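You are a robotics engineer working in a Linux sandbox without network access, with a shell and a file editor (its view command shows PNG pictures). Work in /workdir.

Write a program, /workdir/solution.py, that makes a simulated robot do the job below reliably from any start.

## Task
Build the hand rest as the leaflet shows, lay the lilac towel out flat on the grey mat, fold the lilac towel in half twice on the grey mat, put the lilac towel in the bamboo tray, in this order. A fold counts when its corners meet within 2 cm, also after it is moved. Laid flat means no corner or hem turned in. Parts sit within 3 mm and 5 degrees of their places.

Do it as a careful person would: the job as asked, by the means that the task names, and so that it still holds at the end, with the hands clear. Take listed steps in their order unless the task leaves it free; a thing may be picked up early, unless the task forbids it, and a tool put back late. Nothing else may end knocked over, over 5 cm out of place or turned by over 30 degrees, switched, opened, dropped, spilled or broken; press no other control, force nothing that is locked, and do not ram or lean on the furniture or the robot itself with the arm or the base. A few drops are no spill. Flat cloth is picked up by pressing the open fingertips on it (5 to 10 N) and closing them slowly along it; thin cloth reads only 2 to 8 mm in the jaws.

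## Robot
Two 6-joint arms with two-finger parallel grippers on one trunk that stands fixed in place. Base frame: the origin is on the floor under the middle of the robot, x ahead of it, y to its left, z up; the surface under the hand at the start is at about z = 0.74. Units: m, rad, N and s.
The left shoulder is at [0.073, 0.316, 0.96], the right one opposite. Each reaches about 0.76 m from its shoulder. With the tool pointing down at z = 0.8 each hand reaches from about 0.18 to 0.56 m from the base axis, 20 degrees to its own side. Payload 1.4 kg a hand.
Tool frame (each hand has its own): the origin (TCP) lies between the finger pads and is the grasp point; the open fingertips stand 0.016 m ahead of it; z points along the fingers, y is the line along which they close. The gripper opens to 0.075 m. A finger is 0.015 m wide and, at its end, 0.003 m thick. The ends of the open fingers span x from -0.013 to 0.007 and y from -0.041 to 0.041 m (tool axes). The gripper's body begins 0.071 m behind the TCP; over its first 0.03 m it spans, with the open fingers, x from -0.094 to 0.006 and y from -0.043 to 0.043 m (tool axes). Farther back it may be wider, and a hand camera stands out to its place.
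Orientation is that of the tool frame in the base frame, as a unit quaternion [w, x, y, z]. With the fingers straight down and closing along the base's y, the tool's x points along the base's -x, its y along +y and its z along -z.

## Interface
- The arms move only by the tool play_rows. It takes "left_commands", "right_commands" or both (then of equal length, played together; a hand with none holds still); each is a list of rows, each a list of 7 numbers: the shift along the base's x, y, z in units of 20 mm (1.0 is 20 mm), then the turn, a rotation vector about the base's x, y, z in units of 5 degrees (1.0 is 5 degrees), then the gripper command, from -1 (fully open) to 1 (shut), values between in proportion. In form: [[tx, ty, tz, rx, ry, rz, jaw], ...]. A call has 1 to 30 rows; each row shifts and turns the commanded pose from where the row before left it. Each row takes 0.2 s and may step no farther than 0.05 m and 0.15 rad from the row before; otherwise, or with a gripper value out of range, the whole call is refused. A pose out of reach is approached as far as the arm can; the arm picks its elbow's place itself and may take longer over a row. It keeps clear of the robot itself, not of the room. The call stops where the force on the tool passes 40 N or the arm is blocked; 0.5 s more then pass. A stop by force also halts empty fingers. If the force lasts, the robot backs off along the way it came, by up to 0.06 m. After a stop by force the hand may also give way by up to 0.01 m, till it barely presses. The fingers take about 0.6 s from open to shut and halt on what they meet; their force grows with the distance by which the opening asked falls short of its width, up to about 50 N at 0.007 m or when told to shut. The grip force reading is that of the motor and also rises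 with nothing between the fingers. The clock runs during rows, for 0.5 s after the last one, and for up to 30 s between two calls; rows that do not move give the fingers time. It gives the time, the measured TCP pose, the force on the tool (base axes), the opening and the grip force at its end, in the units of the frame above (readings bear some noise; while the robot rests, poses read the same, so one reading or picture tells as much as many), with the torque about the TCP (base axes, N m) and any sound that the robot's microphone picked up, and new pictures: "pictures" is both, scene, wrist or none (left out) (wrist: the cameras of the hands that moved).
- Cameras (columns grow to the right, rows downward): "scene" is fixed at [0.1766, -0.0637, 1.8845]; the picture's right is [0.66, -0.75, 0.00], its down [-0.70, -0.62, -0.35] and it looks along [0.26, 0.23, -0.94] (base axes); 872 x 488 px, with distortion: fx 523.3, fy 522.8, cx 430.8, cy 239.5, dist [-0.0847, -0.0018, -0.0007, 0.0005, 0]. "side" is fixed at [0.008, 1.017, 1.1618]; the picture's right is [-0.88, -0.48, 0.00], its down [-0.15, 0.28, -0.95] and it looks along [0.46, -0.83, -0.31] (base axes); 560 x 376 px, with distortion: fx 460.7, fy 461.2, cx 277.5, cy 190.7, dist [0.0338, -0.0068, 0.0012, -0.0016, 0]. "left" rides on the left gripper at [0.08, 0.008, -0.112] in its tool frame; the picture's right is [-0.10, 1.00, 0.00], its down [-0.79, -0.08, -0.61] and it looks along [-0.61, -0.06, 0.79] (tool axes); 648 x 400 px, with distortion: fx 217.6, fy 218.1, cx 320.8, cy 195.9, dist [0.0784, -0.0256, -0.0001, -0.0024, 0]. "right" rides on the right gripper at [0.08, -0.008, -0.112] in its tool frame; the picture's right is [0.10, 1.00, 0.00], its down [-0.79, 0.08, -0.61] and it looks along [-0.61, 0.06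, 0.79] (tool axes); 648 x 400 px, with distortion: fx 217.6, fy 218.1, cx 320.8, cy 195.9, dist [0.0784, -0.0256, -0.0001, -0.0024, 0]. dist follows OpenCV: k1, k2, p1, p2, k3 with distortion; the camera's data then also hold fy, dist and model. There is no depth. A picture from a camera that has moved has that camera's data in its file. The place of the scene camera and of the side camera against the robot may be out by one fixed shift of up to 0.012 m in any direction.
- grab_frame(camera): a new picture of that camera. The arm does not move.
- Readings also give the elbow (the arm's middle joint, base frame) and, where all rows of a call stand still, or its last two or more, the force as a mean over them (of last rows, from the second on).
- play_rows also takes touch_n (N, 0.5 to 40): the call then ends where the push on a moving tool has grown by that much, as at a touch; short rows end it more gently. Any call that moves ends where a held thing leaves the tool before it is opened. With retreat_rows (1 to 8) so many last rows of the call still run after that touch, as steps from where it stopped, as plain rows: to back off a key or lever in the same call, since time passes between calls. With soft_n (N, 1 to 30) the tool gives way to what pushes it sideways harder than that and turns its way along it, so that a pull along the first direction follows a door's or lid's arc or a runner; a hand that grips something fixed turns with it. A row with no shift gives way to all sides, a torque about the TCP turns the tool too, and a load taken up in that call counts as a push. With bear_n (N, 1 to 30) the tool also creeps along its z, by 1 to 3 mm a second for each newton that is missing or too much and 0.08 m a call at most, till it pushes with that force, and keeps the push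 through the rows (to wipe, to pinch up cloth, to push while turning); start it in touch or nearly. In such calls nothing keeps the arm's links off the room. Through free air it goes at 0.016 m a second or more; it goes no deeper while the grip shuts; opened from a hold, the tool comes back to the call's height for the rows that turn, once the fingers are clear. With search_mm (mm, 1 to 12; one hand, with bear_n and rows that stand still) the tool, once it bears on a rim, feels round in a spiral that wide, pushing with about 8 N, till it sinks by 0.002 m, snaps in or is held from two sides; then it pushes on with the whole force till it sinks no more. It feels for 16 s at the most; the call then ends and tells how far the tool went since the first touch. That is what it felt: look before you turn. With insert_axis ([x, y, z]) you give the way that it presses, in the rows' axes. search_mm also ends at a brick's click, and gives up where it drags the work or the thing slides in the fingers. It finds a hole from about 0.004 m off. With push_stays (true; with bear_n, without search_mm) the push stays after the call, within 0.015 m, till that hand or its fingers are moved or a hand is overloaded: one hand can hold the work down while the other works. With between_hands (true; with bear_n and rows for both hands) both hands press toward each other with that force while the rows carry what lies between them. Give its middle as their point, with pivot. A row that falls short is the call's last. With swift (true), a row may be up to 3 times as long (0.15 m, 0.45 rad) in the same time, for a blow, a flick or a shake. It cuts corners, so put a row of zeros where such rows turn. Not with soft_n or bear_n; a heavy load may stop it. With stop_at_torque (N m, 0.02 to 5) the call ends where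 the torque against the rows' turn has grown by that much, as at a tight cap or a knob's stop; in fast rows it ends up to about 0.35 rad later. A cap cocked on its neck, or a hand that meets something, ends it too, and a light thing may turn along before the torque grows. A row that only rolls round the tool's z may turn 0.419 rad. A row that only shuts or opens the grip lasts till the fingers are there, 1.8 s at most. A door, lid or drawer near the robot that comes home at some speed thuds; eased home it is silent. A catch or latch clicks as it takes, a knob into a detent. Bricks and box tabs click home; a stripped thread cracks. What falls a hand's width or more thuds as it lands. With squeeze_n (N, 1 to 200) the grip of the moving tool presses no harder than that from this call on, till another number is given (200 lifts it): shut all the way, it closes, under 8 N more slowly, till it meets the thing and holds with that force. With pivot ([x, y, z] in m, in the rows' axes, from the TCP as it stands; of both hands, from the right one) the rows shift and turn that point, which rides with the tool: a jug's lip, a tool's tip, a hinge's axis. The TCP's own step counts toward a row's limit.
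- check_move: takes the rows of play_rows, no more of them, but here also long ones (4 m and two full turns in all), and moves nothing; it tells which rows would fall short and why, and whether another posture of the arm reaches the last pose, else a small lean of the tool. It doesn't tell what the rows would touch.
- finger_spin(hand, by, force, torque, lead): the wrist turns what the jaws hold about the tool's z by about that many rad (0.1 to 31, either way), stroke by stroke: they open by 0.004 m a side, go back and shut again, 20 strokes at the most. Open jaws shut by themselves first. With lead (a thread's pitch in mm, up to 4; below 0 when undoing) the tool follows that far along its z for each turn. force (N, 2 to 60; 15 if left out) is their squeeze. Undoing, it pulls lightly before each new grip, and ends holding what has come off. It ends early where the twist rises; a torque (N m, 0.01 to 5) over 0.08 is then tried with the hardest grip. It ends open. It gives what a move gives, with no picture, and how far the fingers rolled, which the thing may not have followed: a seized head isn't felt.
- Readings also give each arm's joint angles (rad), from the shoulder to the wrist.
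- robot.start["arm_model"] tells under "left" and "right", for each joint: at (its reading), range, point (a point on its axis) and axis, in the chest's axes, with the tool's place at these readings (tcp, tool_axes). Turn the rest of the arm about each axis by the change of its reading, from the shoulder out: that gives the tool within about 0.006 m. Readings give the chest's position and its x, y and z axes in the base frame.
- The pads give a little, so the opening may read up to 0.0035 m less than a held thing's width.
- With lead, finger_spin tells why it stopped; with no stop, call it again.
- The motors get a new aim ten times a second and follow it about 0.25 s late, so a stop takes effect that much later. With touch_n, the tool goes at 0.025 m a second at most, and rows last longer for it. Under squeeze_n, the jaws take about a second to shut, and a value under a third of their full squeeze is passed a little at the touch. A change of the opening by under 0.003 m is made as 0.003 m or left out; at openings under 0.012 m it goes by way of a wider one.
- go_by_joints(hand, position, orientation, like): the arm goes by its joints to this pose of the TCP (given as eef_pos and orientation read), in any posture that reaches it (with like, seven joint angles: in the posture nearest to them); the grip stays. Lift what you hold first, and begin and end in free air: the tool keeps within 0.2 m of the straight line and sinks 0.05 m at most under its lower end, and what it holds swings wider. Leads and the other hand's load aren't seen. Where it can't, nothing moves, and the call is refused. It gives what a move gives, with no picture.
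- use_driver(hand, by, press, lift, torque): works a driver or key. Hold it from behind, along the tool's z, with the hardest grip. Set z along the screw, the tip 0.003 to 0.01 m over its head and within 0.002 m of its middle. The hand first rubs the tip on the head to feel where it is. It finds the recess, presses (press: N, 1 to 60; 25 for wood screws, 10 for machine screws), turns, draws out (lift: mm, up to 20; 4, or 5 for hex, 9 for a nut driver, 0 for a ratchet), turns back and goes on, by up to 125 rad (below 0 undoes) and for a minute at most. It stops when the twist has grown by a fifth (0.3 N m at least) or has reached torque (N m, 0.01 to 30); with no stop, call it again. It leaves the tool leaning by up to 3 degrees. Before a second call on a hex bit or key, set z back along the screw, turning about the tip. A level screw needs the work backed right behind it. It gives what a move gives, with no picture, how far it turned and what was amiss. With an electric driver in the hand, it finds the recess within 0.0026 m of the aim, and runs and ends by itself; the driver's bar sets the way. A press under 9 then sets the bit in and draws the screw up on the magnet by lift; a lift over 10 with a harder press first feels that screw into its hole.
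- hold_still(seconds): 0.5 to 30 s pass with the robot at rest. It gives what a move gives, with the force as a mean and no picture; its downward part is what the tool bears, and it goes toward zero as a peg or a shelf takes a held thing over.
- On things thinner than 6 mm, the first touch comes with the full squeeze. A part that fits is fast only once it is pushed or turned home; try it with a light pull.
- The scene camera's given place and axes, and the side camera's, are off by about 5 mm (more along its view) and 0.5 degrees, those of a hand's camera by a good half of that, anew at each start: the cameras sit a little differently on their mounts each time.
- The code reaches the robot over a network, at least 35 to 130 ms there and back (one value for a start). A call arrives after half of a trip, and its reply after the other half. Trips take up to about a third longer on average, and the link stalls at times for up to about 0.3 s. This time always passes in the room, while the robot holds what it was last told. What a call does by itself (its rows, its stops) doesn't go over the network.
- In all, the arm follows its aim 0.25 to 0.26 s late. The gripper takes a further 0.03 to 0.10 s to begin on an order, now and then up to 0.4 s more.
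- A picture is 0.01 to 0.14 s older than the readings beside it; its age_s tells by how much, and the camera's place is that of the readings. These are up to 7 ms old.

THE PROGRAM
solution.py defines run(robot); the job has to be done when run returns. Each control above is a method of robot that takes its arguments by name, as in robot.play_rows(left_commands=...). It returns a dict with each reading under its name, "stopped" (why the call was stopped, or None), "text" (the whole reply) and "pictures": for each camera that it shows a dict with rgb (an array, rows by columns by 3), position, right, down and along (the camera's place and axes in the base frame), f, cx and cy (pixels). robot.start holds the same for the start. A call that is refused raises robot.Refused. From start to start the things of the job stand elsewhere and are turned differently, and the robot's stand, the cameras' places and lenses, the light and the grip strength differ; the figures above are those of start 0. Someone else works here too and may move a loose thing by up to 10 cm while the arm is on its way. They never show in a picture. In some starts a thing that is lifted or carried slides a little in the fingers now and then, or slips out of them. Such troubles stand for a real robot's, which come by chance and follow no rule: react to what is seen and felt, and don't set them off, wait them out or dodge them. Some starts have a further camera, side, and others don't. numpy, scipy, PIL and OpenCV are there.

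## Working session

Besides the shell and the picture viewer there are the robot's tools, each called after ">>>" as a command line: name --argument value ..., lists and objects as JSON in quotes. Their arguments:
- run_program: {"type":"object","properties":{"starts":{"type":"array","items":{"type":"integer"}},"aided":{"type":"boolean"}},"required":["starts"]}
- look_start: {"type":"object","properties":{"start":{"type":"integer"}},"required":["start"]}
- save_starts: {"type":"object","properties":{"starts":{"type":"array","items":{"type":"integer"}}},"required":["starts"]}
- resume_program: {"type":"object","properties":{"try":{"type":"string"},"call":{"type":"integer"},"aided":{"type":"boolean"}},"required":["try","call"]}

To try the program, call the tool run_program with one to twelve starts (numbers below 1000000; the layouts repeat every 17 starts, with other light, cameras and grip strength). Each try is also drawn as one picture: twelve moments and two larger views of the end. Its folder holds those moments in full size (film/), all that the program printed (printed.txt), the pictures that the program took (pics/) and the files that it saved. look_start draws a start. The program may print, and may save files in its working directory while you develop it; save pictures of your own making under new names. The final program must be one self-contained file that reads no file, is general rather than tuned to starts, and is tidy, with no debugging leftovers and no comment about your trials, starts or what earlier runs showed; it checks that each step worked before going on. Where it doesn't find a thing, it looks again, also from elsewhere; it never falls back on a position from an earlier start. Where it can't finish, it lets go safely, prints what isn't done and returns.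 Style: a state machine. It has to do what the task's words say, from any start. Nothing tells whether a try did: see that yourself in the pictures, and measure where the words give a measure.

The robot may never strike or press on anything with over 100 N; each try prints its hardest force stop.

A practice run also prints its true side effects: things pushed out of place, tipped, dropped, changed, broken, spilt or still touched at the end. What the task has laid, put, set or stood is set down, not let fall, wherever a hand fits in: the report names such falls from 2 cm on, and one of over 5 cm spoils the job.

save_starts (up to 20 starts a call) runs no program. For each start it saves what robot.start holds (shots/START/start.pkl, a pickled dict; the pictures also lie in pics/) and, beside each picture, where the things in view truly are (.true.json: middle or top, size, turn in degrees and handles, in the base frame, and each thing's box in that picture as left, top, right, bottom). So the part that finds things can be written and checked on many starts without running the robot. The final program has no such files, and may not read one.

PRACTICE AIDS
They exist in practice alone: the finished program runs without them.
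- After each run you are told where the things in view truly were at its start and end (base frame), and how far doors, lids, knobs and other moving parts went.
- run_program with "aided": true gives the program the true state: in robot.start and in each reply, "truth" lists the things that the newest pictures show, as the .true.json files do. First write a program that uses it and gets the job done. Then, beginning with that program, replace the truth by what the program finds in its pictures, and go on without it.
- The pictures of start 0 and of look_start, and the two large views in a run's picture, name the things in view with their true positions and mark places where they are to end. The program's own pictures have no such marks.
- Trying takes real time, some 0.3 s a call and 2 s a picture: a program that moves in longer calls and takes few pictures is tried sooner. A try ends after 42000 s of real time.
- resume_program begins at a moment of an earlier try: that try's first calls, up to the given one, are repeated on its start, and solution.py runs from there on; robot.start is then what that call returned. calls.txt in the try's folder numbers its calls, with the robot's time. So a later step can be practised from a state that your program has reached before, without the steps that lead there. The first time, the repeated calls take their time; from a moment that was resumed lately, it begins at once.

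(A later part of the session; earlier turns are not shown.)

```bash
cd /workdir && cat src/00_head* src/30_rig* src/50_towel_sight*
```

```text
"""Builds the hand rest, spreads the towel on the mat, folds it twice and lays it in the tray."""

import collections
import contextlib
import functools
import itertools

import cv2
import numpy as np
from scipy import ndimage
from scipy.spatial.transform import Rotation

# Sizes of the things (m).
TABLE_Z = 0.740
MAT_Z = 0.741
MAT_SIZE = (0.400, 0.380)
TOWEL = 0.292
CLOTH_Z = 0.745
FOOT = np.array([0.190, 0.070, 0.018])
HOLES = np.array([[-0.07, 0.0, 0.009], [0.0, 0.0, 0.009], [0.07, 0.0, 0.009]])
HOLE_RADIUS, HOLE_DEPTH = 0.0115, 0.0105
POST = np.array([0.022, 0.022, 0.065])
POST_RADIUS, POST_LENGTH, POST_BEVEL = 0.0102, 0.065, 0.0003
CUSHION, SOCKET_DEPTH = np.array([0.204, 0.056, 0.040]), 0.011
PAD, PAD_ROUNDING = np.array([0.2035, 0.057, 0.022]), 0.0098
REST_HEIGHT = FOOT[2] - HOLE_DEPTH + POST_LENGTH - SOCKET_DEPTH + CUSHION[2]
TRAY, TRAY_WALL, TRAY_Z = np.array([0.210, 0.210, 0.024]), 0.005, 0.745

# The robot (m, rad).
SIDES = ("left", "right")
SIGN = {"left": 1.0, "right": -1.0}
SHOULDER = {side: np.array([0.06, 0.3 * SIGN[side], 0.96]) for side in SIDES}
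SHOULDER_OFFSET, UPPER_ARM, FOREARM, FOREARM_BEND, WRIST = 0.02, 0.264, 0.2523, 0.2402, 0.0741
WRIST_TO_TCP = np.array([0.0442, 0.0, 0.1662])
JOINT_LOW = np.array([-2.5, -1.53, 0.04, -1.535, -1.53, -2.055])
JOINT_HIGH = np.array([2.5, 2.05, 3.05, 1.535, 1.53, 2.055])
STAND = np.array([0.174, 0.46, 0.87])
PARK = np.array([0.13, 0.58, 0.98])
TRAVEL_Z = 0.90
OPEN = 0.075
TIP = 0.016
X, Y, UP = np.eye(3)
BOX_CORNERS = np.array(list(itertools.product((-0.5, 0.5), repeat=3)))


class Trouble(Exception):
    """A step did not work out."""
# ---------------------------------------------------------------------------------------------
# The arms
# ---------------------------------------------------------------------------------------------

# Edges of the open left gripper as its camera sees them (tool frame, mm), clockwise in the picture.
GRIPPER_EDGES = 1e-3 * np.array([
    [-35.0, -61.9, -62.1, 6.4, -62.4, -61.8], [6.4, -60.1, -51.0, 6.2, -45.5, -15.3],
    [6.0, -44.3, -10.6, 5.9, -40.8, 9.2], [-10.5, -37.6, 9.4, -58.4, -37.5, -60.5],
    [-1.8, -17.8, -70.3, -1.8, -0.5, -70.3], [6.1, 7.3, -64.0, 6.1, 24.1, -63.9],
    [-42.8, 37.6, -37.8, -10.7, 37.5, 13.2], [5.8, 40.7, 7.7, 5.7, 44.2, -11.2],
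    [5.8, 45.7, -15.8, 5.6, 58.8, -46.7], [6.3, 61.9, -68.9, -24.8, 62.4, -68.6]]).reshape(-1, 2, 3)
# Corners of a finger from its pad outward, and of the gripper's body (tool frame).
FINGER = 1e-3 * np.array([[6, 0, 16], [-10, 0, 16], [6, 3, 16], [-10, 3, 16], [6, 24, -51], [6, 25, -69],
                          [6, 0, -69], [-70, 0, -69], [-70, 25, -69]])
GRIPPER_BODY = 1e-3 * np.array(list(itertools.product((7, -94), (-45, 45), (-63, -105, -160))))
# The box round the gripper that the robot keeps clear of its own stand.
GRIPPER_HULL = 1e-3 * np.array(list(itertools.product((7, -70), (-63, 63), (16, -70))))

# How far an arm may be from its readings: joint zeros, base shift, base tilt, two link lengths, sag.
ARM_SPREAD = np.r_[np.radians([0.8, 1.5, 1.5, 2.5, 1.5, 2.5]), 0.015, 0.015, 0.004, np.radians([0.8, 1.0]),
                   0.0025, 0.0025, np.radians([0.02, 0.04, 0.15, 0.2])]
SAG = np.radians([0.0, 0.03, 0.04, 0.5, 0.7, 0.0])
MOUNT_SPREAD = np.array([0.003, 0.003, 0.006, 0.005, 0.005, 0.005])


@functools.cache
def hand_shape(opening):
    """Points on the outside of the fingers, the gripper's body and the camera (tool frame)."""
    fingers = [[x, side * (opening / 2 + out * (0.003 + 0.022 * up)), TIP - 0.085 * up]
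               for up in np.linspace(0, 1, 7) for x in np.linspace(-0.011 - 0.058 * up, 0.007, 2 + round(4 * up))
               for side in (-1, 1) for out in (0, 1)]
    rail = itertools.product(np.linspace(-0.094, 0.006, 6), np.linspace(-0.065, 0.065, 7), [-0.071])
    body = itertools.product((-0.094, -0.044, 0.006), np.linspace(-0.05, 0.05, 5), (-0.1, -0.13, -0.16))
    camera = itertools.product((0.065, 0.098), (-0.02, 0.02), (-0.1, -0.125))
    return np.vstack([fingers, list(rail), list(body), list(camera)])


def tip_pose(point, axes):
    """The tool pose that has the fingertips at the point."""
    return Solid(point - TIP * axes[:, 2], axes)


def read_pose(reply, side):
    w, x, y, z = reply[side + "_orientation"]
    return np.array(reply[side + "_eef_pos"], float), Rotation.from_quat([x, y, z, w]).as_matrix()


class Posture:
    """A tool pose as the motors read it; tells where things on the hand truly are."""

    def __init__(self, side, position, axes):
        self.side = side
        self.q = inverse(side, position, axes)[0]
        self.load = gravity_torques(side, self.q)
        self.read = forward(side, self.q)

    def truly(self, errors, position, axes):
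        q = self.q + errors[:6] + self.load * (SAG + np.r_[0.0, errors[13:17], 0.0])
        points, _, tool = arm_frames(self.side, q)
        tcp = points[5] + tool @ WRIST_TO_TCP + errors[11:13] @ unit(np.diff(points[1:4], axis=0))
        tilt = turn([errors[9], errors[10], 0.0])
        tcp = SHOULDER[self.side] + errors[6:9] + tilt @ (tcp - SHOULDER[self.side])
        change = tilt @ tool @ self.read[1].T
        return tcp + change @ (position - self.read[0]), change @ axes


class Hand:
    """One arm: its calibration and its latest readings, as true poses."""

    def __init__(self, rig, side):
        self.rig, self.side = rig, side
        self.errors = np.zeros(len(ARM_SPREAD))
        self.mount = np.zeros(6)
        self.opening = OPEN

    def true_pose(self, position, axes):
        return Posture(self.side, position, axes).truly(self.errors, position, axes)

    def read_for(self, position, axes):
        """The reading at which the tool truly has this pose."""
        guess = position, axes
        for _ in range(3):
            there = self.true_pose(*guess)
            guess = guess[0] + position - there[0], axes @ there[1].T @ guess[1]
        return guess

    @property
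    def pose(self):
        return Solid(*self.true_pose(*read_pose(self.rig.reply, self.side)))

    @property
    def position(self):
        return self.pose[0]

    @property
    def axes(self):
        return self.pose[1]

    @property
    def fingertips(self):
        position, axes = self.pose
        return position + TIP * axes[:, 2]

    @property
    def width(self):
        return float(self.rig.reply[self.side + "_width"])

    @property
    def holds(self):
        return self.opening == 0.0 and self.width > 0.0001

    def reaches(self, position, axes, margin=0.1, room=0.0):
        """Whether the arm gets to this pose within its joints' ranges and clear of the robot's own stand."""
        position = position - self.errors[6:9]
        q, span = inverse(self.side, position, axes)
        q -= self.errors[:6]
        if span > 0.502 or np.any(q < JOINT_LOW + margin) or np.any(q > JOINT_HIGH - margin):
            return False
        hull, points = position + GRIPPER_HULL @ axes.T, position + hand_shape(0.05) @ axes.T
        in_stand = np.all(np.c_[hull[:, 0], np.abs(hull[:, 1]), hull[:, 2]] < STAND + room, axis=1)
        return not in_stand.any() and np.linalg.norm((points - SHOULDER[self.side])[:, :2], axis=1).min() > 0.08

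    def leant(self, tips, axes, tilt):
        """The tool pose with the fingertips at a point, leant outward from these axes."""
        return tip_pose(tips, turn(-tilt * bearing(azimuth(self.side, tips) + np.pi / 2)) @ axes)

    def least_tilt(self, tips, axes):
        """How far the fingers must point outward (or inward, below zero) from these axes to reach the point."""
        return next((tilt for tilt in sorted(np.arange(-0.45, 1.3, 0.025), key=abs)
                     if self.reaches(*self.leant(tips, axes, tilt), room=0.014)), np.inf)

    def route(self, points, orientations):
        """Poses with the fingertips at the points, each leant outward as far as it and its neighbours need."""
        tilts = np.array([self.least_tilt(*step) for step in zip(points, orientations)])
        if np.inf in tilts:
            raise Trouble("the way is out of the %s hand's reach" % self.side)
        tilts = np.where(tilts < -0.01, tilts, ndimage.maximum_filter1d(tilts, 3))
        return [self.leant(*step) for step in zip(points, orientations, tilts)]

    def corrected(self, view, reply):
        """A picture of this hand's camera with its true pose, and with the gripper blanked out."""
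        position, axes = read_pose(reply, self.side)
        view = view.nudged(self.mount)
        hidden = np.zeros(view.hidden.shape, np.uint8)
        finger = FINGER + reply[self.side + "_width"] / 2 * Y
        for part in (finger, finger * [1, -1, 1], GRIPPER_BODY):
            pixels = np.clip(view.pixels(position + part @ axes.T), -2000, 2000)
            cv2.fillConvexPoly(hidden, cv2.convexHull(pixels.round().astype(np.int32)), 1)
        view = view.standing(*Posture(self.side, position, axes).truly(self.errors, view.position, view.axes))
        view.hidden = grown(hidden, 3)
        return view

    def look(self):
        return self.corrected(self.rig.grab(self.side), self.rig.reply)

    def move(self, position, axes=None, **options):
        """Goes there in a straight line."""
        return self.rig.follow({self.side: [(position, self.axes if axes is None else axes)]}, **options)

    def settle(self, position, axes, within=0.0008):
        """Goes there and takes up what the soft joints leave over."""
        for _ in range(4):
            stopped = self.move(position, axes, speed=0.12, rest=1)
            if stopped or norm(self.position - position) < within:
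                return stopped
        return None

    def over(self, position, axes):
        """The way up from a pose to where the hand clears everything, drawn in as far as the arm's reach asks."""
        way = [(position, axes)]
        for z in np.linspace(position[2], TRAVEL_Z, 4)[1:] if position[2] < TRAVEL_Z - 0.01 else []:
            position = at_height(position, z)
            while not self.reaches(position, axes, 0.05) and norm((position - SHOULDER[self.side])[:2]) > 0.36:
                position = position - 0.005 * bearing(azimuth(self.side, position))
            way.append((position, axes))
        return way

    def way_to(self, position, axes):
        """Up, across and down to the pose."""
        up, down = self.over(*self.pose), self.over(position, axes)[::-1]
        return up[1:] + self.swing(*down[0], up[-1]) + down[1:]

    def travel(self, position, axes):
        if self.rig.follow({self.side: self.way_to(position, axes)}):
            raise Trouble("the %s hand was stopped on its way" % self.side)

    def swing(self, position, axes, start=None):
        """The way there that turns each joint evenly."""
        start, end = inverse(self.side, *(start or self.pose))[0], inverse(self.side, position, axes)[0]
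        count = 1 + int(np.abs(end - start).max() / 0.25)
        return [forward(self.side, start + (end - start) * k / count) for k in range(1, count)] + [(position, axes)]

    def grip(self, opening, rows=1, **options):
        """Takes the jaws to this opening over so many rows."""
        steps = np.linspace(max(self.opening, self.width) if opening < self.opening else self.width, opening, rows + 1)
        self.opening = opening
        return self.rig.play({self.side: [row_for(0 * X, 0 * X, w) for w in steps[1:]]}, **options)


def row_for(shift, spin, opening):
    """One row of play_rows from a shift (m), a rotation vector (rad) and the jaws' opening (m)."""
    return np.r_[shift / 0.02, spin / np.radians(5), np.clip(1 - 2 * opening / OPEN, -1, 1)].tolist()


class Rig:
    """The robot, moved and seen through its calibration."""

    def __init__(self, robot):
        self.robot, self.reply = robot, robot.start
        self.hands = {side: Hand(self, side) for side in SIDES}
        self.left, self.right = self.hands["left"], self.hands["right"]
        self.scene_change = np.zeros(6)
        self.greys = {}

    def grab(self, camera):
        view = View.of(self.robot.grab_frame(camera=camera)["pictures"][camera])
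        view.grey = self.greys.get(camera)
        return view

    def scene(self):
        return self.grab("scene").nudged(self.scene_change)

    def play(self, rows, **options):
        """Plays rows for one hand or both; gives the reason if that stopped early."""
        count = len(next(iter(rows.values())))
        size = int(np.ceil(count / np.ceil(count / 30)))
        for first in range(0, count, size):
            part = {side + "_commands": some[first:first + size] for side, some in rows.items()}
            self.reply = self.robot.play_rows(**part, **options)
            if self.reply["stopped"]:
                return self.reply["stopped"]
            if "out of reach" in self.reply["text"]:
                return "out of reach"
        return None

    def follow(self, routes, speed=0.22, rest=0, **options):
        """Moves the hands together through their lists of poses, then rests for some rows."""
        legs = max(len(route) for route in routes.values())
        now = {side: read_pose(self.reply, side) for side in routes}
        rows = {side: [] for side in routes}
        for leg in range(legs):
            steps = {}
            for side, route in routes.items():
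                goal = self.hands[side].read_for(*route[min(leg, len(route) - 1)])
                steps[side] = goal[0] - now[side][0], turn_between(now[side][1], goal[1])
                now[side] = goal
            count = 1 + int(max(max(norm(shift) / (0.2 * speed), norm(spin) / 0.14) for shift, spin in steps.values()))
            for side, (shift, spin) in steps.items():
                rows[side] += [row_for(shift / count, spin / count, self.hands[side].opening)] * count
        for side in routes:
            rows[side] += [row_for(0 * X, 0 * X, self.hands[side].opening)] * rest
        return self.play(rows, **options)

    def park(self, *hands):
        """Swings the hands up and out to their sides, clear of the table and of the scene camera's view."""
        for _ in range(3):
            places = {hand: (PARK * [1, SIGN[hand.side], 1], tool_axes(1.3 * SIGN[hand.side]))
                      for hand in hands or self.hands.values()}
            routes = {hand.side: hand.way_to(*place) for hand, place in places.items()
                      if norm(hand.position - place[0]) > 0.04}
            if not routes or not self.follow(routes):
                return
# ---------------------------------------------------------------------------------------------
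# Seeing the towel and the tray
# ---------------------------------------------------------------------------------------------

Corner = collections.namedtuple("Corner", "tip inward angle score place")


class Outline:
    """The towel's outline on the table, run through anticlockwise in even steps."""

    STEP = 0.002

    def __init__(self, chart, mask, unknown, z):
        contour = max(cv2.findContours(mask.astype(np.uint8), cv2.RETR_EXTERNAL, cv2.CHAIN_APPROX_NONE)[0], key=len)
        cells = contour[::-1 if cv2.contourArea(contour, True) < 0 else 1, 0]
        points = ndimage.gaussian_filter1d(chart.place(cells), 1.5, axis=0, mode="wrap")
        run = np.r_[0.0, np.cumsum(np.linalg.norm(np.diff(points, axis=0), axis=1))]
        even = np.arange(0, run[-1], self.STEP)
        self.points = np.stack([np.interp(even, run, points[:, 0]), np.interp(even, run, points[:, 1]),
                                np.full(len(even), z)], 1)
        self.seen = np.interp(even, run, grown(unknown, 3)[cells[:, 1], cells[:, 0]]) == 0
        self.area = cv2.contourArea(self.points[:, :2].astype(np.float32))
        self.middle = at_height(chart.points[mask].mean(0), z)

    @classmethod
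    def find(cls, view, chart, z=CLOTH_Z):
        """The largest lilac patch in this part of the picture, or None."""
        tint = tints(view)
        drawn, shown = chart.drawn(view, z, np.dstack([tint[..., :2].min(2), tint[..., 0] - tint[..., 1], tint[..., 2]]))
        lilac, reddish, bright = np.moveaxis(drawn, 2, 0)
        likely = shown & (lilac > 0.1) & (reddish < 0.25) & (bright > -0.5)
        core = largest(grown(likely, -0.004 / chart.cell))
        if core.sum() * chart.cell ** 2 < 6e-4:
            return None
        mask = shown & (lilac > 0.55 * np.median(lilac[core])) & (reddish < 0.3)
        mask &= bright > np.median(bright[core]) - 1.0
        mask = grown(grown(ndimage.binary_fill_holes(mask), -1), 1)
        labels = ndimage.label(mask)[0]
        unknown = ~shown
        unknown[[0, -1]] = unknown[:, [0, -1]] = True
        return cls(chart, labels == np.bincount(labels[core]).argmax(), unknown, z)

    def corner_at(self, index, span):
        """How the outline would be read as two straight hems that meet here."""
        lines, crooked = [], 0.0
        for sign in (1, -1):
            some = (index + sign * np.arange(3, round(span / self.STEP))) % len(self.points)
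            some = some[np.cumprod(self.seen[some]) > 0]
            if len(some) < 7:
                return None
            middle = self.points[some].mean(0)
            _, spread, axes = np.linalg.svd(self.points[some] - middle, full_matrices=False)
            lines.append((middle, axes[0] * np.sign(axes[0] @ (middle - self.points[index]))))
            crooked += spread[1] / np.sqrt(len(some))
        (ahead, onward), (behind, backward) = lines
        angle = np.arctan2(np.cross(onward, backward)[2], onward @ backward)
        if not 0.5 < angle < 2.4:
            return None
        tip = crossing(ahead, onward, behind, backward)
        blunt = np.linalg.norm(self.points - tip, axis=1).min()
        misfit = ((angle - np.pi / 2) / 0.4) ** 2 + (blunt / 0.008) ** 2 + (crooked / 0.002) ** 2
        inward = unit(onward + backward)
        return Corner(tip + inward * max(0.0, blunt - 0.003), inward, angle, 1 / (1 + misfit), index)

    def corners(self, span=0.04):
        """The pointed places of the outline in their order, each scored as a corner of the cloth."""
        ahead, behind = (unit(np.roll(self.points, shift, 0) - self.points) for shift in (-7, 7))
        bend = np.pi - np.arctan2(np.cross(ahead, behind)[:, 2], (ahead * behind).sum(1)) % (2 * np.pi)
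        peaks = np.flatnonzero((bend == ndimage.maximum_filter1d(bend, 21, mode="wrap")) & (bend > 0.55) & self.seen)
        return [corner for corner in (self.corner_at(index, span) for index in peaks) if corner]

    def outermost(self, inward, near=None):
        """The place of the outline that stands out farthest against this direction, as a blunt corner."""
        away = 0.0 if near is None else np.linalg.norm(self.points - near, axis=1) > 0.03
        index = np.argmin(self.points @ inward + away)
        return Corner(self.points[index], inward, np.pi, 0.08, index)

    def tips(self):
        """The corners, and the blunt places that stand out between them."""
        tips = self.corners()
        for blunt in (self.outermost(bearing(angle)) for angle in np.arange(0, 2 * np.pi, np.pi / 8)):
            if all(norm(blunt.tip - other.tip) > 0.04 for other in tips):
                ahead, behind = self.points[(blunt.place + np.array([15, -15])) % len(self.points)]
                tips.append(blunt._replace(inward=np.cross(UP, unit(ahead - behind))))
        return tips

    def between(self, first, second):
        """The length of the outline from one corner on to another."""
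        return (second.place - first.place) % len(self.points) * self.STEP

    def frame(self):
        """The four-sided figure that fits the outline: near right, far right, far left and near left corner."""
        box = cv2.boxPoints(cv2.minAreaRect(self.points[:, :2].astype(np.float32)))
        box = np.array(sorted((at_height(point, self.middle[2]) for point in box),
                              key=lambda point: heading(point - at_height(box.mean(0), 0))))
        sides = []
        for start, end in zip(box, np.roll(box, -1, 0)):
            local = Solid.level((start + end) / 2, heading(end - start))
            along, inward, _ = local.own(self.points).T
            near = (np.abs(along) < 0.4 * norm(end - start)) & (inward < 0.03)
            slope, offset = np.polyfit(along[near], inward[near], 1) if near.sum() > 15 else (0.0, 0.0)
            sides.append((local.points(offset * Y), local.axes @ unit([1.0, slope, 0.0])))
        return np.array([crossing(*sides[k - 1], *sides[k]) for k in range(4)])

    def is_rectangle(self, depth, width, within):
        """Whether the towel lies as a rectangle of this size, squarely before the robot."""
        frame = self.frame()
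        sides = np.linalg.norm(frame - np.roll(frame, -1, 0), axis=1)
        strays = [abs(cv2.pointPolygonTest(frame[:, :2].astype(np.float32), point[:2].tolist(), True))
                  for point in self.points]
        LOG("rectangle", sides, np.max(strays), heading(frame[1] - frame[0]))
        return (np.all(np.abs(sides - [depth, width] * 2) < within) and max(strays) < within
                and abs(heading(frame[1] + frame[2] - frame[0] - frame[3])) < 0.25)

    def frame_corners(self):
        frame = self.frame()
        return [Corner(point, unit(unit(before - point) + unit(after - point)), np.pi / 2, 1.0, 0)
                for before, point, after in zip(np.roll(frame, 1, 0), frame, np.roll(frame, -1, 0))]

    def edge_near(self, edge, length):
        """The middle of the straight edge of this length that lies about there; None if there is none."""
        local = Solid.level(edge.tip, heading(edge.inward))
        inward, along, _ = local.own(self.points[self.seen]).T
        side = (np.abs(along) < 0.35 * length) & (np.abs(inward) < 0.025)
        if side.sum() < 20:
            return None
        slope, offset = np.polyfit(along[side], inward[side], 1)
        ends = [along[(np.abs(inward - offset - 0.028) < 0.016) & (np.abs(along - end) < 0.03)]
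                for end in (length / 2, -length / 2)]
        if min(map(len, ends)) < 5:
            return None
        middle = np.mean([np.median(end) for end in ends])
        return edge._replace(tip=local.points([offset + slope * middle, middle, 0.0]),
                             inward=local.axes @ unit([1.0, -slope, 0.0]))

    def overhang(self, flat):
        """How far the doubled towel stands out over the near hem of the flat one, at its left and at its right."""
        near_right, _, _, near_left = flat.frame()
        ahead, across, _ = Solid.level(near_right, heading(near_left - near_right) - np.pi / 2).own(self.points).T
        return [-ahead[np.abs(across - at) < 0.012].min(initial=TOWEL) for at in (TOWEL - 0.03, 0.025)]

    def beyond(self, solid, size):
        """How far the outline stands out over a level rectangle."""
        return float((np.abs(solid.own(self.points)[:, :2]) - np.array(size[:2]) / 2).max())


def top_edge(view, corner, along, inward):
    """The top layer's edge near a corner, as the innermost line where the cloth gets brighter: point and direction."""
    runs, depths, slopes = np.arange(0.004, 0.056, 0.002), np.arange(-0.012, 0.04, 0.001), np.linspace(-0.3, 0.3, 21)
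    points = corner + runs[:, None] * along + (depths[:, None, None] + slopes[:, None] * runs)[..., None] * inward
    blue = np.log(blur(view.image[..., 2], 0.5) + 5)
    inside, outside = (sample(blue, view.pixels(points + side * inward)) for side in (0.0015, -0.0015))
    scores = np.clip(inside - outside, -0.08, 0.16).mean(2)
    best = scores.max(1)
    peaks = np.flatnonzero((best == ndimage.maximum_filter1d(best, 5)) & (best > 0.04))
    peak = peaks[-1] if len(peaks) else best.argmax()
    return corner + depths[peak] * inward, unit(along + slopes[scores[peak].argmax()] * inward)


def corner_gap(view, middle, level, overhang):
    """How far apart the corners of the twice folded towel lie, at its near left.

    The top layer is the brightest, and lower ones show where they stand out. The bottom one is hidden as far as the
    first fold's overhang and the top layer, which is of one piece with it, have taken up its length."""
    outline = Outline.find(view, Chart.around(middle, 0.14, 0.001), level + 0.011)
    near_right, _, far_left, near_left = outline.frame()
    ahead, right = unit(far_left - near_left), unit(near_right - near_left)
    top = at_height(near_left + 0.01 * (ahead + right), level + 0.023)
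    for _ in range(3):
        top = crossing(*top_edge(view, top, ahead, right), *top_edge(view, top, right, ahead))
    own = (outline.points - top) @ np.array([ahead, right]).T
    near = own[own.max(1) < 0.025]
    lower = [near[np.argmin(near @ bearing(angle)[:2])] for angle in (0.25, np.pi / 4, 1.3)]
    width = own[np.abs(own[:, 0] - 0.025) < 0.012, 1].max()
    bottom = [lower[0][0] + max(0.0, overhang - 0.005), 1.6 * (width - 0.1405)]
    corners = np.vstack([[0.0, 0.0], lower, bottom])
    LOG("corners", top, corners)
    return np.linalg.norm(corners - corners[:, None], axis=2).max()


def find_tray(view, mat):
    """The bamboo tray, which is redder than the table round it; None if it doesn't show."""
    chart = Chart(mat[:2] + [-0.22, -0.65], mat[:2] + [0.42, 0.0], 0.003)
    red, blue, _ = np.moveaxis(chart.drawn(view, TABLE_Z + TRAY[2] - 0.004, tints(view))[0], 2, 0)
    wood, on_mat = blue < -0.2, chart.under(flat_outline(MAT_SIZE, mat, 0.02)[0])
    if not wood.any():
        return None
    redder = np.where(wood, ramp(red - np.median(red[wood]), 0.015, 0.085), 0.25 * ~on_mat)
    score, middle, yaw = chart.best_rectangle(redder, TRAY - 0.004, 0.018, np.radians(np.arange(-44, 46, 2)))
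    LOG("tray", score, middle, yaw)
    return Solid.level(at_height(middle, TABLE_Z + TRAY[2] / 2), yaw) if score > 0.35 else None


def drop_before(mat):
    """The space before the mat, where the table ends, as a box."""
    return Solid.level(placed([-MAT_SIZE[0] / 2 - 0.124, 0.0, -0.05], mat), mat[3]), np.array([0.2, 2.0, 0.1])


def robot_stand():
    """The robot's own stand, as a box."""
    return Solid.level(STAND[2] / 2 * UP), STAND * [2, 2, 1]


def rim_of(tray):
    """The tray's four walls as boxes."""
    walls = [tray.spun(k * np.pi / 2) for k in range(4)]
    return [(Solid(wall.points((TRAY[0] - TRAY_WALL) / 2 * X), wall.axes), np.r_[TRAY_WALL, TRAY[1:]]) for wall in walls]
```

```bash
cd /workdir && sed -n 55,145p src/65_towel_steps.py; cat dev/t_w.py; cat dev/x.py; cat dev/j.py; cat b.sh build.sh
```

```text
        points = np.array([step[:3] + sign * step[4] / 2 * bearing(step[3]) for step in way])
        outward[hand] = unit(sign * Y - X)
        last = hem_yaw(pinch, sign * unit(right - left), -sign * Y, -outward[hand])
        hanging = last + sign * np.pi / 4
        yaws = np.r_[np.linspace(pinch.yaw, hanging, 8), np.linspace(hanging, last, 9)]
        yaws = sign * np.minimum(sign * yaws, max(0.7, sign * pinch.yaw))
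        up[hand], down[hand] = upright(hand, points[:8], yaws[:8]), upright(hand, points[8:], yaws[8:])
    carry(rig, up, speed=0.18)
    rig.note("hang")
    carry(rig, down)
    rig.note("laid")
    let_go(rig, outward, 0.014)


def runway(hand, mat, boxes):
    """The two ends of the stretch, from before the tray across the mat, along which a hand pulls the towel open."""
    start = placed([-0.09, -0.48, 0.0], mat)
    direction = unit(placed([0.02, 0.0, 0.0], mat) - start)
    within = [point for point in start + np.arange(0, 0.69, 0.015)[:, None] * direction
              if hand.least_tilt(point, tool_axes(azimuth(hand.side, point))) < 0.75]
    clear = [point for point in within if clearance(point[None] + 0.02 * UP, boxes) > 0.07]
    if len(clear) < 2:
        raise Trouble("there is no room to pull the towel open")
    return clear[0], clear[-1]


def best_lead(hand, towel, goal, boxes, freshness):
    """The corner by which the hand best pulls the towel to the goal; None if it reaches none."""
    choices = []
    for corner in towel.tips():
        pinch = plan_pinch(hand, corner, boxes)
        leading = 0.6 + 0.4 * unit(corner.tip - towel.middle) @ unit(goal - towel.middle)
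        if pinch:
            choices.append((corner.score * freshness(corner) * leading / (1 + pinch.cost), corner))
    return max(choices, key=lambda choice: choice[0], default=(0.0, None))[1]


def take_top_layer(rig, towel, near, boxes):
    """Pinches up a ridge of the uppermost cloth with both fingers, about there and rather with the right hand."""
    pinches = []
    for point, hand in itertools.product(towel.points[::12], rig.hands.values()):
        spot = point + 0.045 * unit(towel.middle - point)
        across = bearing(azimuth(hand.side, spot) + np.pi / 2)
        pinch = plan_pinch(hand, Corner(spot - 0.02 * across, across, np.pi, 0.0, 0), boxes, 0.02, 0.0, 0.0)
        if pinch:
            cost = pinch.cost + 10 * norm(point - near) + 5 * (hand is rig.left)
            pinches.append(pinch._replace(cost=cost, point=pinch.point + 0.025 * UP, inward=0 * X, width=0.04))
    if not pinches:
        raise Trouble("the towel is out of reach")
    pinch = min(pinches, key=lambda pinch: pinch.cost)
    stand_over(rig, {pinch.hand: (pinch.point, pinch.yaw)})
    pinch_up(rig, [pinch])
    if not pinch.hand.holds:
        raise Trouble("the towel could not be pinched")
    return pinch._replace(inward=unit(at_height(towel.middle - pinch.point, 0.0)))


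def pull_open(rig, pinch, start, goal):
    """Pulls the pinched cloth across the table to the goal, so that the rest trails behind it and opens.

    Where the goal is too near for that, the towel is first lifted till it hangs, and taken to the start."""
    hand = pinch.hand
    here, steps = hand.fingertips, np.linspace(0, 1, 9)[:, None]
    if norm(goal - here) < 0.25 or (here - start) @ unit(goal - start) > 0.3 or here[0] > goal[0]:
        top = start + 0.38 * UP
        carry(rig, {hand: upright(hand, np.vstack([np.linspace(here, at_height(here, top[2] - 0.1), 4)[1:], top]), pinch.yaw)})
        here = start + 0.3 * unit(goal - start)
        points = np.vstack([np.linspace(top, here + 0.06 * UP, 5)[1:-1], np.linspace(here + 0.06 * UP, goal + 0.03 * UP, 5)])
    else:
        points = here + steps * (goal - here) + (0.03 + 0.04 * np.sin(np.pi * steps)) * UP
    points = np.vstack([points, goal + 0.006 * UP])
    swing = wrap(heading(here - goal) - heading(pinch.inward))
    way = upright(hand, points, pinch.yaw + swing * np.minimum(1, np.linspace(0, 2, len(points))))
    carry(rig, {hand: way})
    rig.note("dragged")
    let_go(rig, {hand: turn((tool_yaw(way[1][-1]) - pinch.yaw) * UP) @ -pinch.inward}, 0.014)


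def fold_once(rig, towel, boxes):
    """Folds the far hem onto the near one, with a hand at each corner."""
    near_right, far_right, far_left, near_left = towel.frame_corners()
    targets = {rig.left: near_left, rig.right: near_right}
    stand_over(rig, {hand: (corner.tip + 0.03 * X, SIGN[hand.side] * 0.6) for hand, corner in targets.items()})
    targets = {hand: close_look(hand, corner) for hand, corner in targets.items()}
    across = unit(targets[rig.left].tip - targets[rig.right].tip)
    ways, outward = {}, {}
    for hand, pinch in take_corners(rig, {rig.left: far_left, rig.right: far_right}, boxes).items():
        hem = -SIGN[hand.side] * across
        inward = unit(hem + np.cross(across, UP))
        end = at_height(targets[hand].tip + np.dot(PAR[hand.side], [np.cross(across, UP), across]), MAT_Z + PAR["z1"])
        yaw = hem_yaw(pinch, hem, hem, inward) if end[0] > 0.295 else pinch.yaw
from t_v import *
from t_p import feats
R=[r for r in cycles(sys.argv[1:]) if 'p' in r and 'pdown' in r]; E=[]
for r in R:
    V=peeks(r); c=r['p']/1000
    if 'near' not in V: continue
    top,ax,f,lower=feats(scene(r,'p'),c.mean(0)+[0.07,-0.07,0],TRAY_Z); t=1000*(c-c[3])@ax.T; v=V['near']
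    ch=Chart.around(top+0.012*(ax[0]-ax[1]),0.05,0.0005)
    def own(z):
        o=Outline.find(v,ch,z); p=1000*(o.points[o.seen]-top)@ax.T; return p[(p[:,0]<40)&(p[:,1]>-40)]
    p=own(0.748); bl=p[np.argmin(p@[np.cos(0.3),-np.sin(0.3)])]+[-1,3]
    q=own(0.757); lf=q[np.argmin(q@[np.cos(1.3),-np.sin(1.3)])]
    B=bl+[0,lower[2][1]-lf[1]]; P=np.vstack([[0,0],lower,B]); g=np.linalg.norm(P[:,None]-P,axis=2).max()
    E.append(np.r_[B-t[0],bl-t[0],g-G(r['p'])])
    print(r['name'],round(G(r['p'])),round(g),'true',t[:3].ravel().round(),'lo',np.ravel(lower).round(),'B',B.round(),'lf',lf.round(),'w',round(1.6*(f['rightN']+140.5)))
E=np.array(E); print(np.median(E,0),E.std(0),1.48*np.median(abs(E-np.median(E,0)),0))
DevJob.MOST_TRIES=dict(Job.MOST_TRIES,spread_towel=30,pull_towel=16,unfold_towel=16,put_away=6,second_fold=7,first_fold=4,survey_parts=20,survey_towel=70)
PAR.update(g1=0.024,g2=1,g3=0)
DevJob.KEEP=('first_fold',)
def fold_anew(s):
    return Job.fold_anew(s) if s.tries['first_fold']<4 and s.tries['check_tray']<3 else None
DevJob.fold_anew=fold_anew
def peek(s,h,tag,pose):
    try:
        if s.rig.follow({h.side:h.way_to(*pose) if norm(h.position-pose[0])>0.2 else [pose]}): print('     peek stopped')
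    except Exception as e: print('     peek',e); return
    s.noting=True; s.keep(tag,h.side,h.look()); s.noting=False; print('     peek',tag,f's{s.k}')
def check_first_fold(s):
    if s.overhang is None:
        nr,_,_,nl=s.flat.frame_corners(); T={s.rig.left:nl,s.rig.right:nr}
        try:
            stand_over(s.rig,{h:(c.tip+0.03*X,SIGN[h.side]*0.6) for h,c in T.items()},0.06)
            s.noting=True
            for h in T: s.keep('half',h.side,h.look())
            s.noting=False; print('     peek half',f's{s.k}')
        except Trouble as e: print('     peek',e)
    return Job.check_first_fold(s)
DevJob.check_first_fold=check_first_fold
def check_tray(s):
    h=s.rig.right; h.opening=OPEN; c=s.towel.frame_corners()[3]; d=c.inward
    for tag,back,z,yaw,tilt in (('top',-0.04,0.07,heading(d),0.0),('obl',0.03,0.05,heading(d),0.45),('near',0.03,0.05,heading(d)+0.6,0.45)):
        tips=at_height(c.tip-back*bearing(yaw),MAT_Z+z); A=tool_axes(yaw,tilt)
        try: peek(s,h,tag,h.route([tips],[A])[0])
        except Trouble as e: print('     peek',e)
    return Job.check_tray(s)
DevJob.check_tray=check_tray
import os, pickle, time, glob, copy, traceback, builtins
np.set_printoptions(precision=3, suppress=True, linewidth=200)
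def print(*a,**k):
    with open('log.txt','a') as f: builtins.print(*a,file=f,**k)
START=int(os.getcwd().split('start')[-1].split('_')[0]) if 'start' in os.getcwd() else -1
class Spy:
    def __init__(s,robot): s.r=robot; s.start=robot.start; s.Refused=robot.Refused; s.n=0; s.truth={}; s.t=0; s.note(robot.start); s.last=None
    def note(s,rep):
        tr=rep.get('truth') or []
        for t in tr:
            if t['name']!='gold post': s.truth[t['name']]=t
        s.truth['posts']=[t for t in tr if t['name']=='gold post']
        s.t=rep.get('time',s.t)
    def __getattr__(s,k):
        def f(**kw):
            rep=getattr(s.r,k)(**kw); s.n+=1; s.note(rep)
            open('texts.txt','a').write(f"--- {s.n} {k} { {a:(len(b) if a.endswith('commands') else b) for a,b in kw.items()} }\n{rep.get('text','')[:1500]}\n")
            if 'out of reach' in rep.get('text',''): print('   !!',s.n,[l[:170] for l in rep['text'].split('\n') if 'out of reach' in l])
            if rep.get('stopped') and 'touch_n' not in kw: print('   !stop',s.n,rep['stopped'][:150])
            return rep
        return f
def fmt(x):
    if isinstance(x,Plan): return f'plan(from {fmt(x.thing)} to {fmt(x.goal)} lift {x.lift} cost {x.grip.cost:.2f} w {x.grip.width})'
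    if isinstance(x,Solid): return f"<{' '.join('%.1f'%v for v in x.middle*1000)} | {' '.join('%.1f'%v for v in np.degrees(turn_between(np.eye(3),x.axes)))}>"
    if isinstance(x,np.ndarray): return '('+' '.join('%.0f'%v for v in x.ravel()*1000)+')'
    return f'{x:.3g}' if isinstance(x,float) else str(x)
class DevJob(Job):
    STOP=None; noting=False; KEEP=('first_fold','second_fold','put_away','check_tray','straighten_fold','check_folds')
    def __init__(s,robot):
        s.spy=Spy(robot); Job.__init__(s,s.spy); rig=s.rig; s.k=0; s.t0=time.time(); s.tmat=None
        rig.note=s.note; rig.log=s.log; globals()['LOG']=s.log; s.first=None; s.tag='x'
        scene=rig.scene
        def sc():
            v=scene(); s.keep(s.tag,'scene',v); return v
        rig.scene=sc
        for h in rig.hands.values():
            def lk(h=h,look=h.look):
                v=look()
                if s.tag in s.KEEP and not s.noting: s.keep(s.tag,h.side,v)
                return v
            h.look=lk
        if 'grey mat' in s.spy.truth: s.tmat=np.r_[s.spy.truth['grey mat']['top'],0]
        t=robot.start['time']
        if t>1:
            fs=glob.glob(f'/workdir/my/state/{START}_*.pkl'); q=np.r_[robot.start['left_joint angles'],robot.start['right_joint angles']]
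            f=min(fs,key=lambda f:abs(float(f.split('_')[-1][:-4])-t)); S=pickle.load(open(f,'rb')); print('resumed',f,t)
            s.first=S.pop('state'); s.spy.n=S.pop('n'); rig.scene_change,rig.greys,c=S.pop('rig'); s.__dict__.update(S); s.uncalibrated=[]
            s.tray=s.tray and Solid(*s.tray)
            if s.flat: d=s.flat; s.flat=Outline.__new__(Outline); s.flat.__dict__.update(d)
            if s.bench:
                b=s.bench; s.bench=B=Bench.__new__(Bench); B.foot=b['foot'] and Solid(*b['foot']); B.cushion=b['cushion'] and Solid(*b['cushion']); B.filled=b['filled']; B.posts=[]
            for a in SIDES: rig.hands[a].errors,rig.hands[a].mount,rig.hands[a].opening=c[a]
    def log(s,*a): print(f'[{s.spy.n}]',*map(fmt,a))
    def mine(s,p): return placed(np.array(p)-s.tmat[:3],s.mat)
    def keep(s,tag,c,v):
        s.k+=1; n=f's{s.k:03d}_{tag}_{c}'; cv2.imwrite(n+'.png',v.image[:,:,::-1].astype(np.uint8))
        pickle.dump((v.image.astype(np.uint8),v.position,v.axes,v.lens,np.packbits(v.hidden),s.spy.truth.get('lilac towel'),s.mat,s.tmat,v.grey,dict(s.spy.truth)),open(n+'.pkl','wb'))
    def note(s,tag,*more):
        hs=[h for h in s.rig.hands.values() if h.opening==0 or h in more]
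        if s.tmat is not None:
            s.noting=True
            for h in hs: s.keep(tag,h.side,h.look())
            s.noting=False
        print(f'[{s.spy.n}]',tag,f's{s.k}',*[f"{h.side[0]} p={fmt(h.fingertips)} w={h.width*1000:.1f}" for h in hs]); s.truth(False)
    def truth(s,parts=True):
        T=s.spy.truth
        if s.tmat is None or s.mat is None: return
        if s.done and 'lilac towel' in T:
            t=T['lilac towel']; c=s.mine(t['own_corners'])
            print('     T open',t['lies_open'],*map(fmt,c),'gaps',[int(1000*norm((a-b)[:2])) for i,a in enumerate(c[:3]) for b in c[i+1:]] if s.folds or s.tag=='first_fold' else '')
        else:
            m=lambda t:fmt(s.mine(t['centre']))
            print('     T',*[f"{n[-7:]}{m(T[n])}y{T[n]['yaw']:.0f}t{T[n]['tilt']}" for n in ('hand rest foot','wrist cushion') if n in T],*[f"{m(t)}t{t['tilt']}" for t in T['posts']])
    def step(s,state):
        if s.first: state=getattr(s,s.first); s.first=None
        s.tag=name=state.__name__
        if name.startswith('survey'):
            b=s.bench and dict(foot=s.bench.foot and tuple(s.bench.foot),cushion=s.bench.cushion and tuple(s.bench.cushion),filled=s.bench.filled)
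            rig=s.rig; S=dict(state=name,n=s.spy.n,rig=(rig.scene_change,rig.greys,{a:(h.errors,h.mount,h.opening) for a,h in rig.hands.items()}),bench=b,
                   **{k:getattr(s,k) for k in 'mat tmat folds done cushion_pressed overhang'.split()},flat=s.flat and s.flat.__dict__,tray=s.tray and tuple(s.tray))
            pickle.dump(S,open(f'/workdir/my/state/{START}_{s.spy.t:.1f}.pkl','wb'))
        print(f'== {name} call {s.spy.n} t={s.spy.t} real={time.time()-s.t0:.0f}')
        try: nxt=state()
        except (Trouble,s.spy.Refused):
            s.note('trouble'); raise
        except Exception:
            print('CRASH',traceback.format_exc()); return None
        if name.startswith('survey'): print(f'   s{s.k}',f'area {s.towel.area/TOWEL**2:.2f}' if s.towel else (s.bench.filled,[int(stands(p)) for p in s.bench.posts])); s.truth()
        if nxt and s.STOP and s.STOP(nxt.__name__): return None
        return nxt
def run(robot):
    DevJob(robot).run()
def variant():
    n=0
    while True:
        try: os.mkdir(f'/workdir/my/var/{n}'); return n
        except FileExistsError: n+=1
#!/bin/bash
cd /workdir; cat dev/j.py dev/x.py > dev/_t.py; ./build.sh dev/_t.py
#!/bin/bash
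cd /workdir
python3 - "$@" <<'PY'
import sys,glob
parts=[open(f).read().strip('\n') for f in sorted(glob.glob('src/*.py'))]
open('lib.py','w').write('\n\n\n'.join(parts)+'\n')
parts+=[open(f).read().strip('\n') for f in sys.argv[1:]]
open('solution.py','w').write('\n\n\n'.join(parts)+'\n')
PY
python3 -m py_compile solution.py && wc -l solution.py
```

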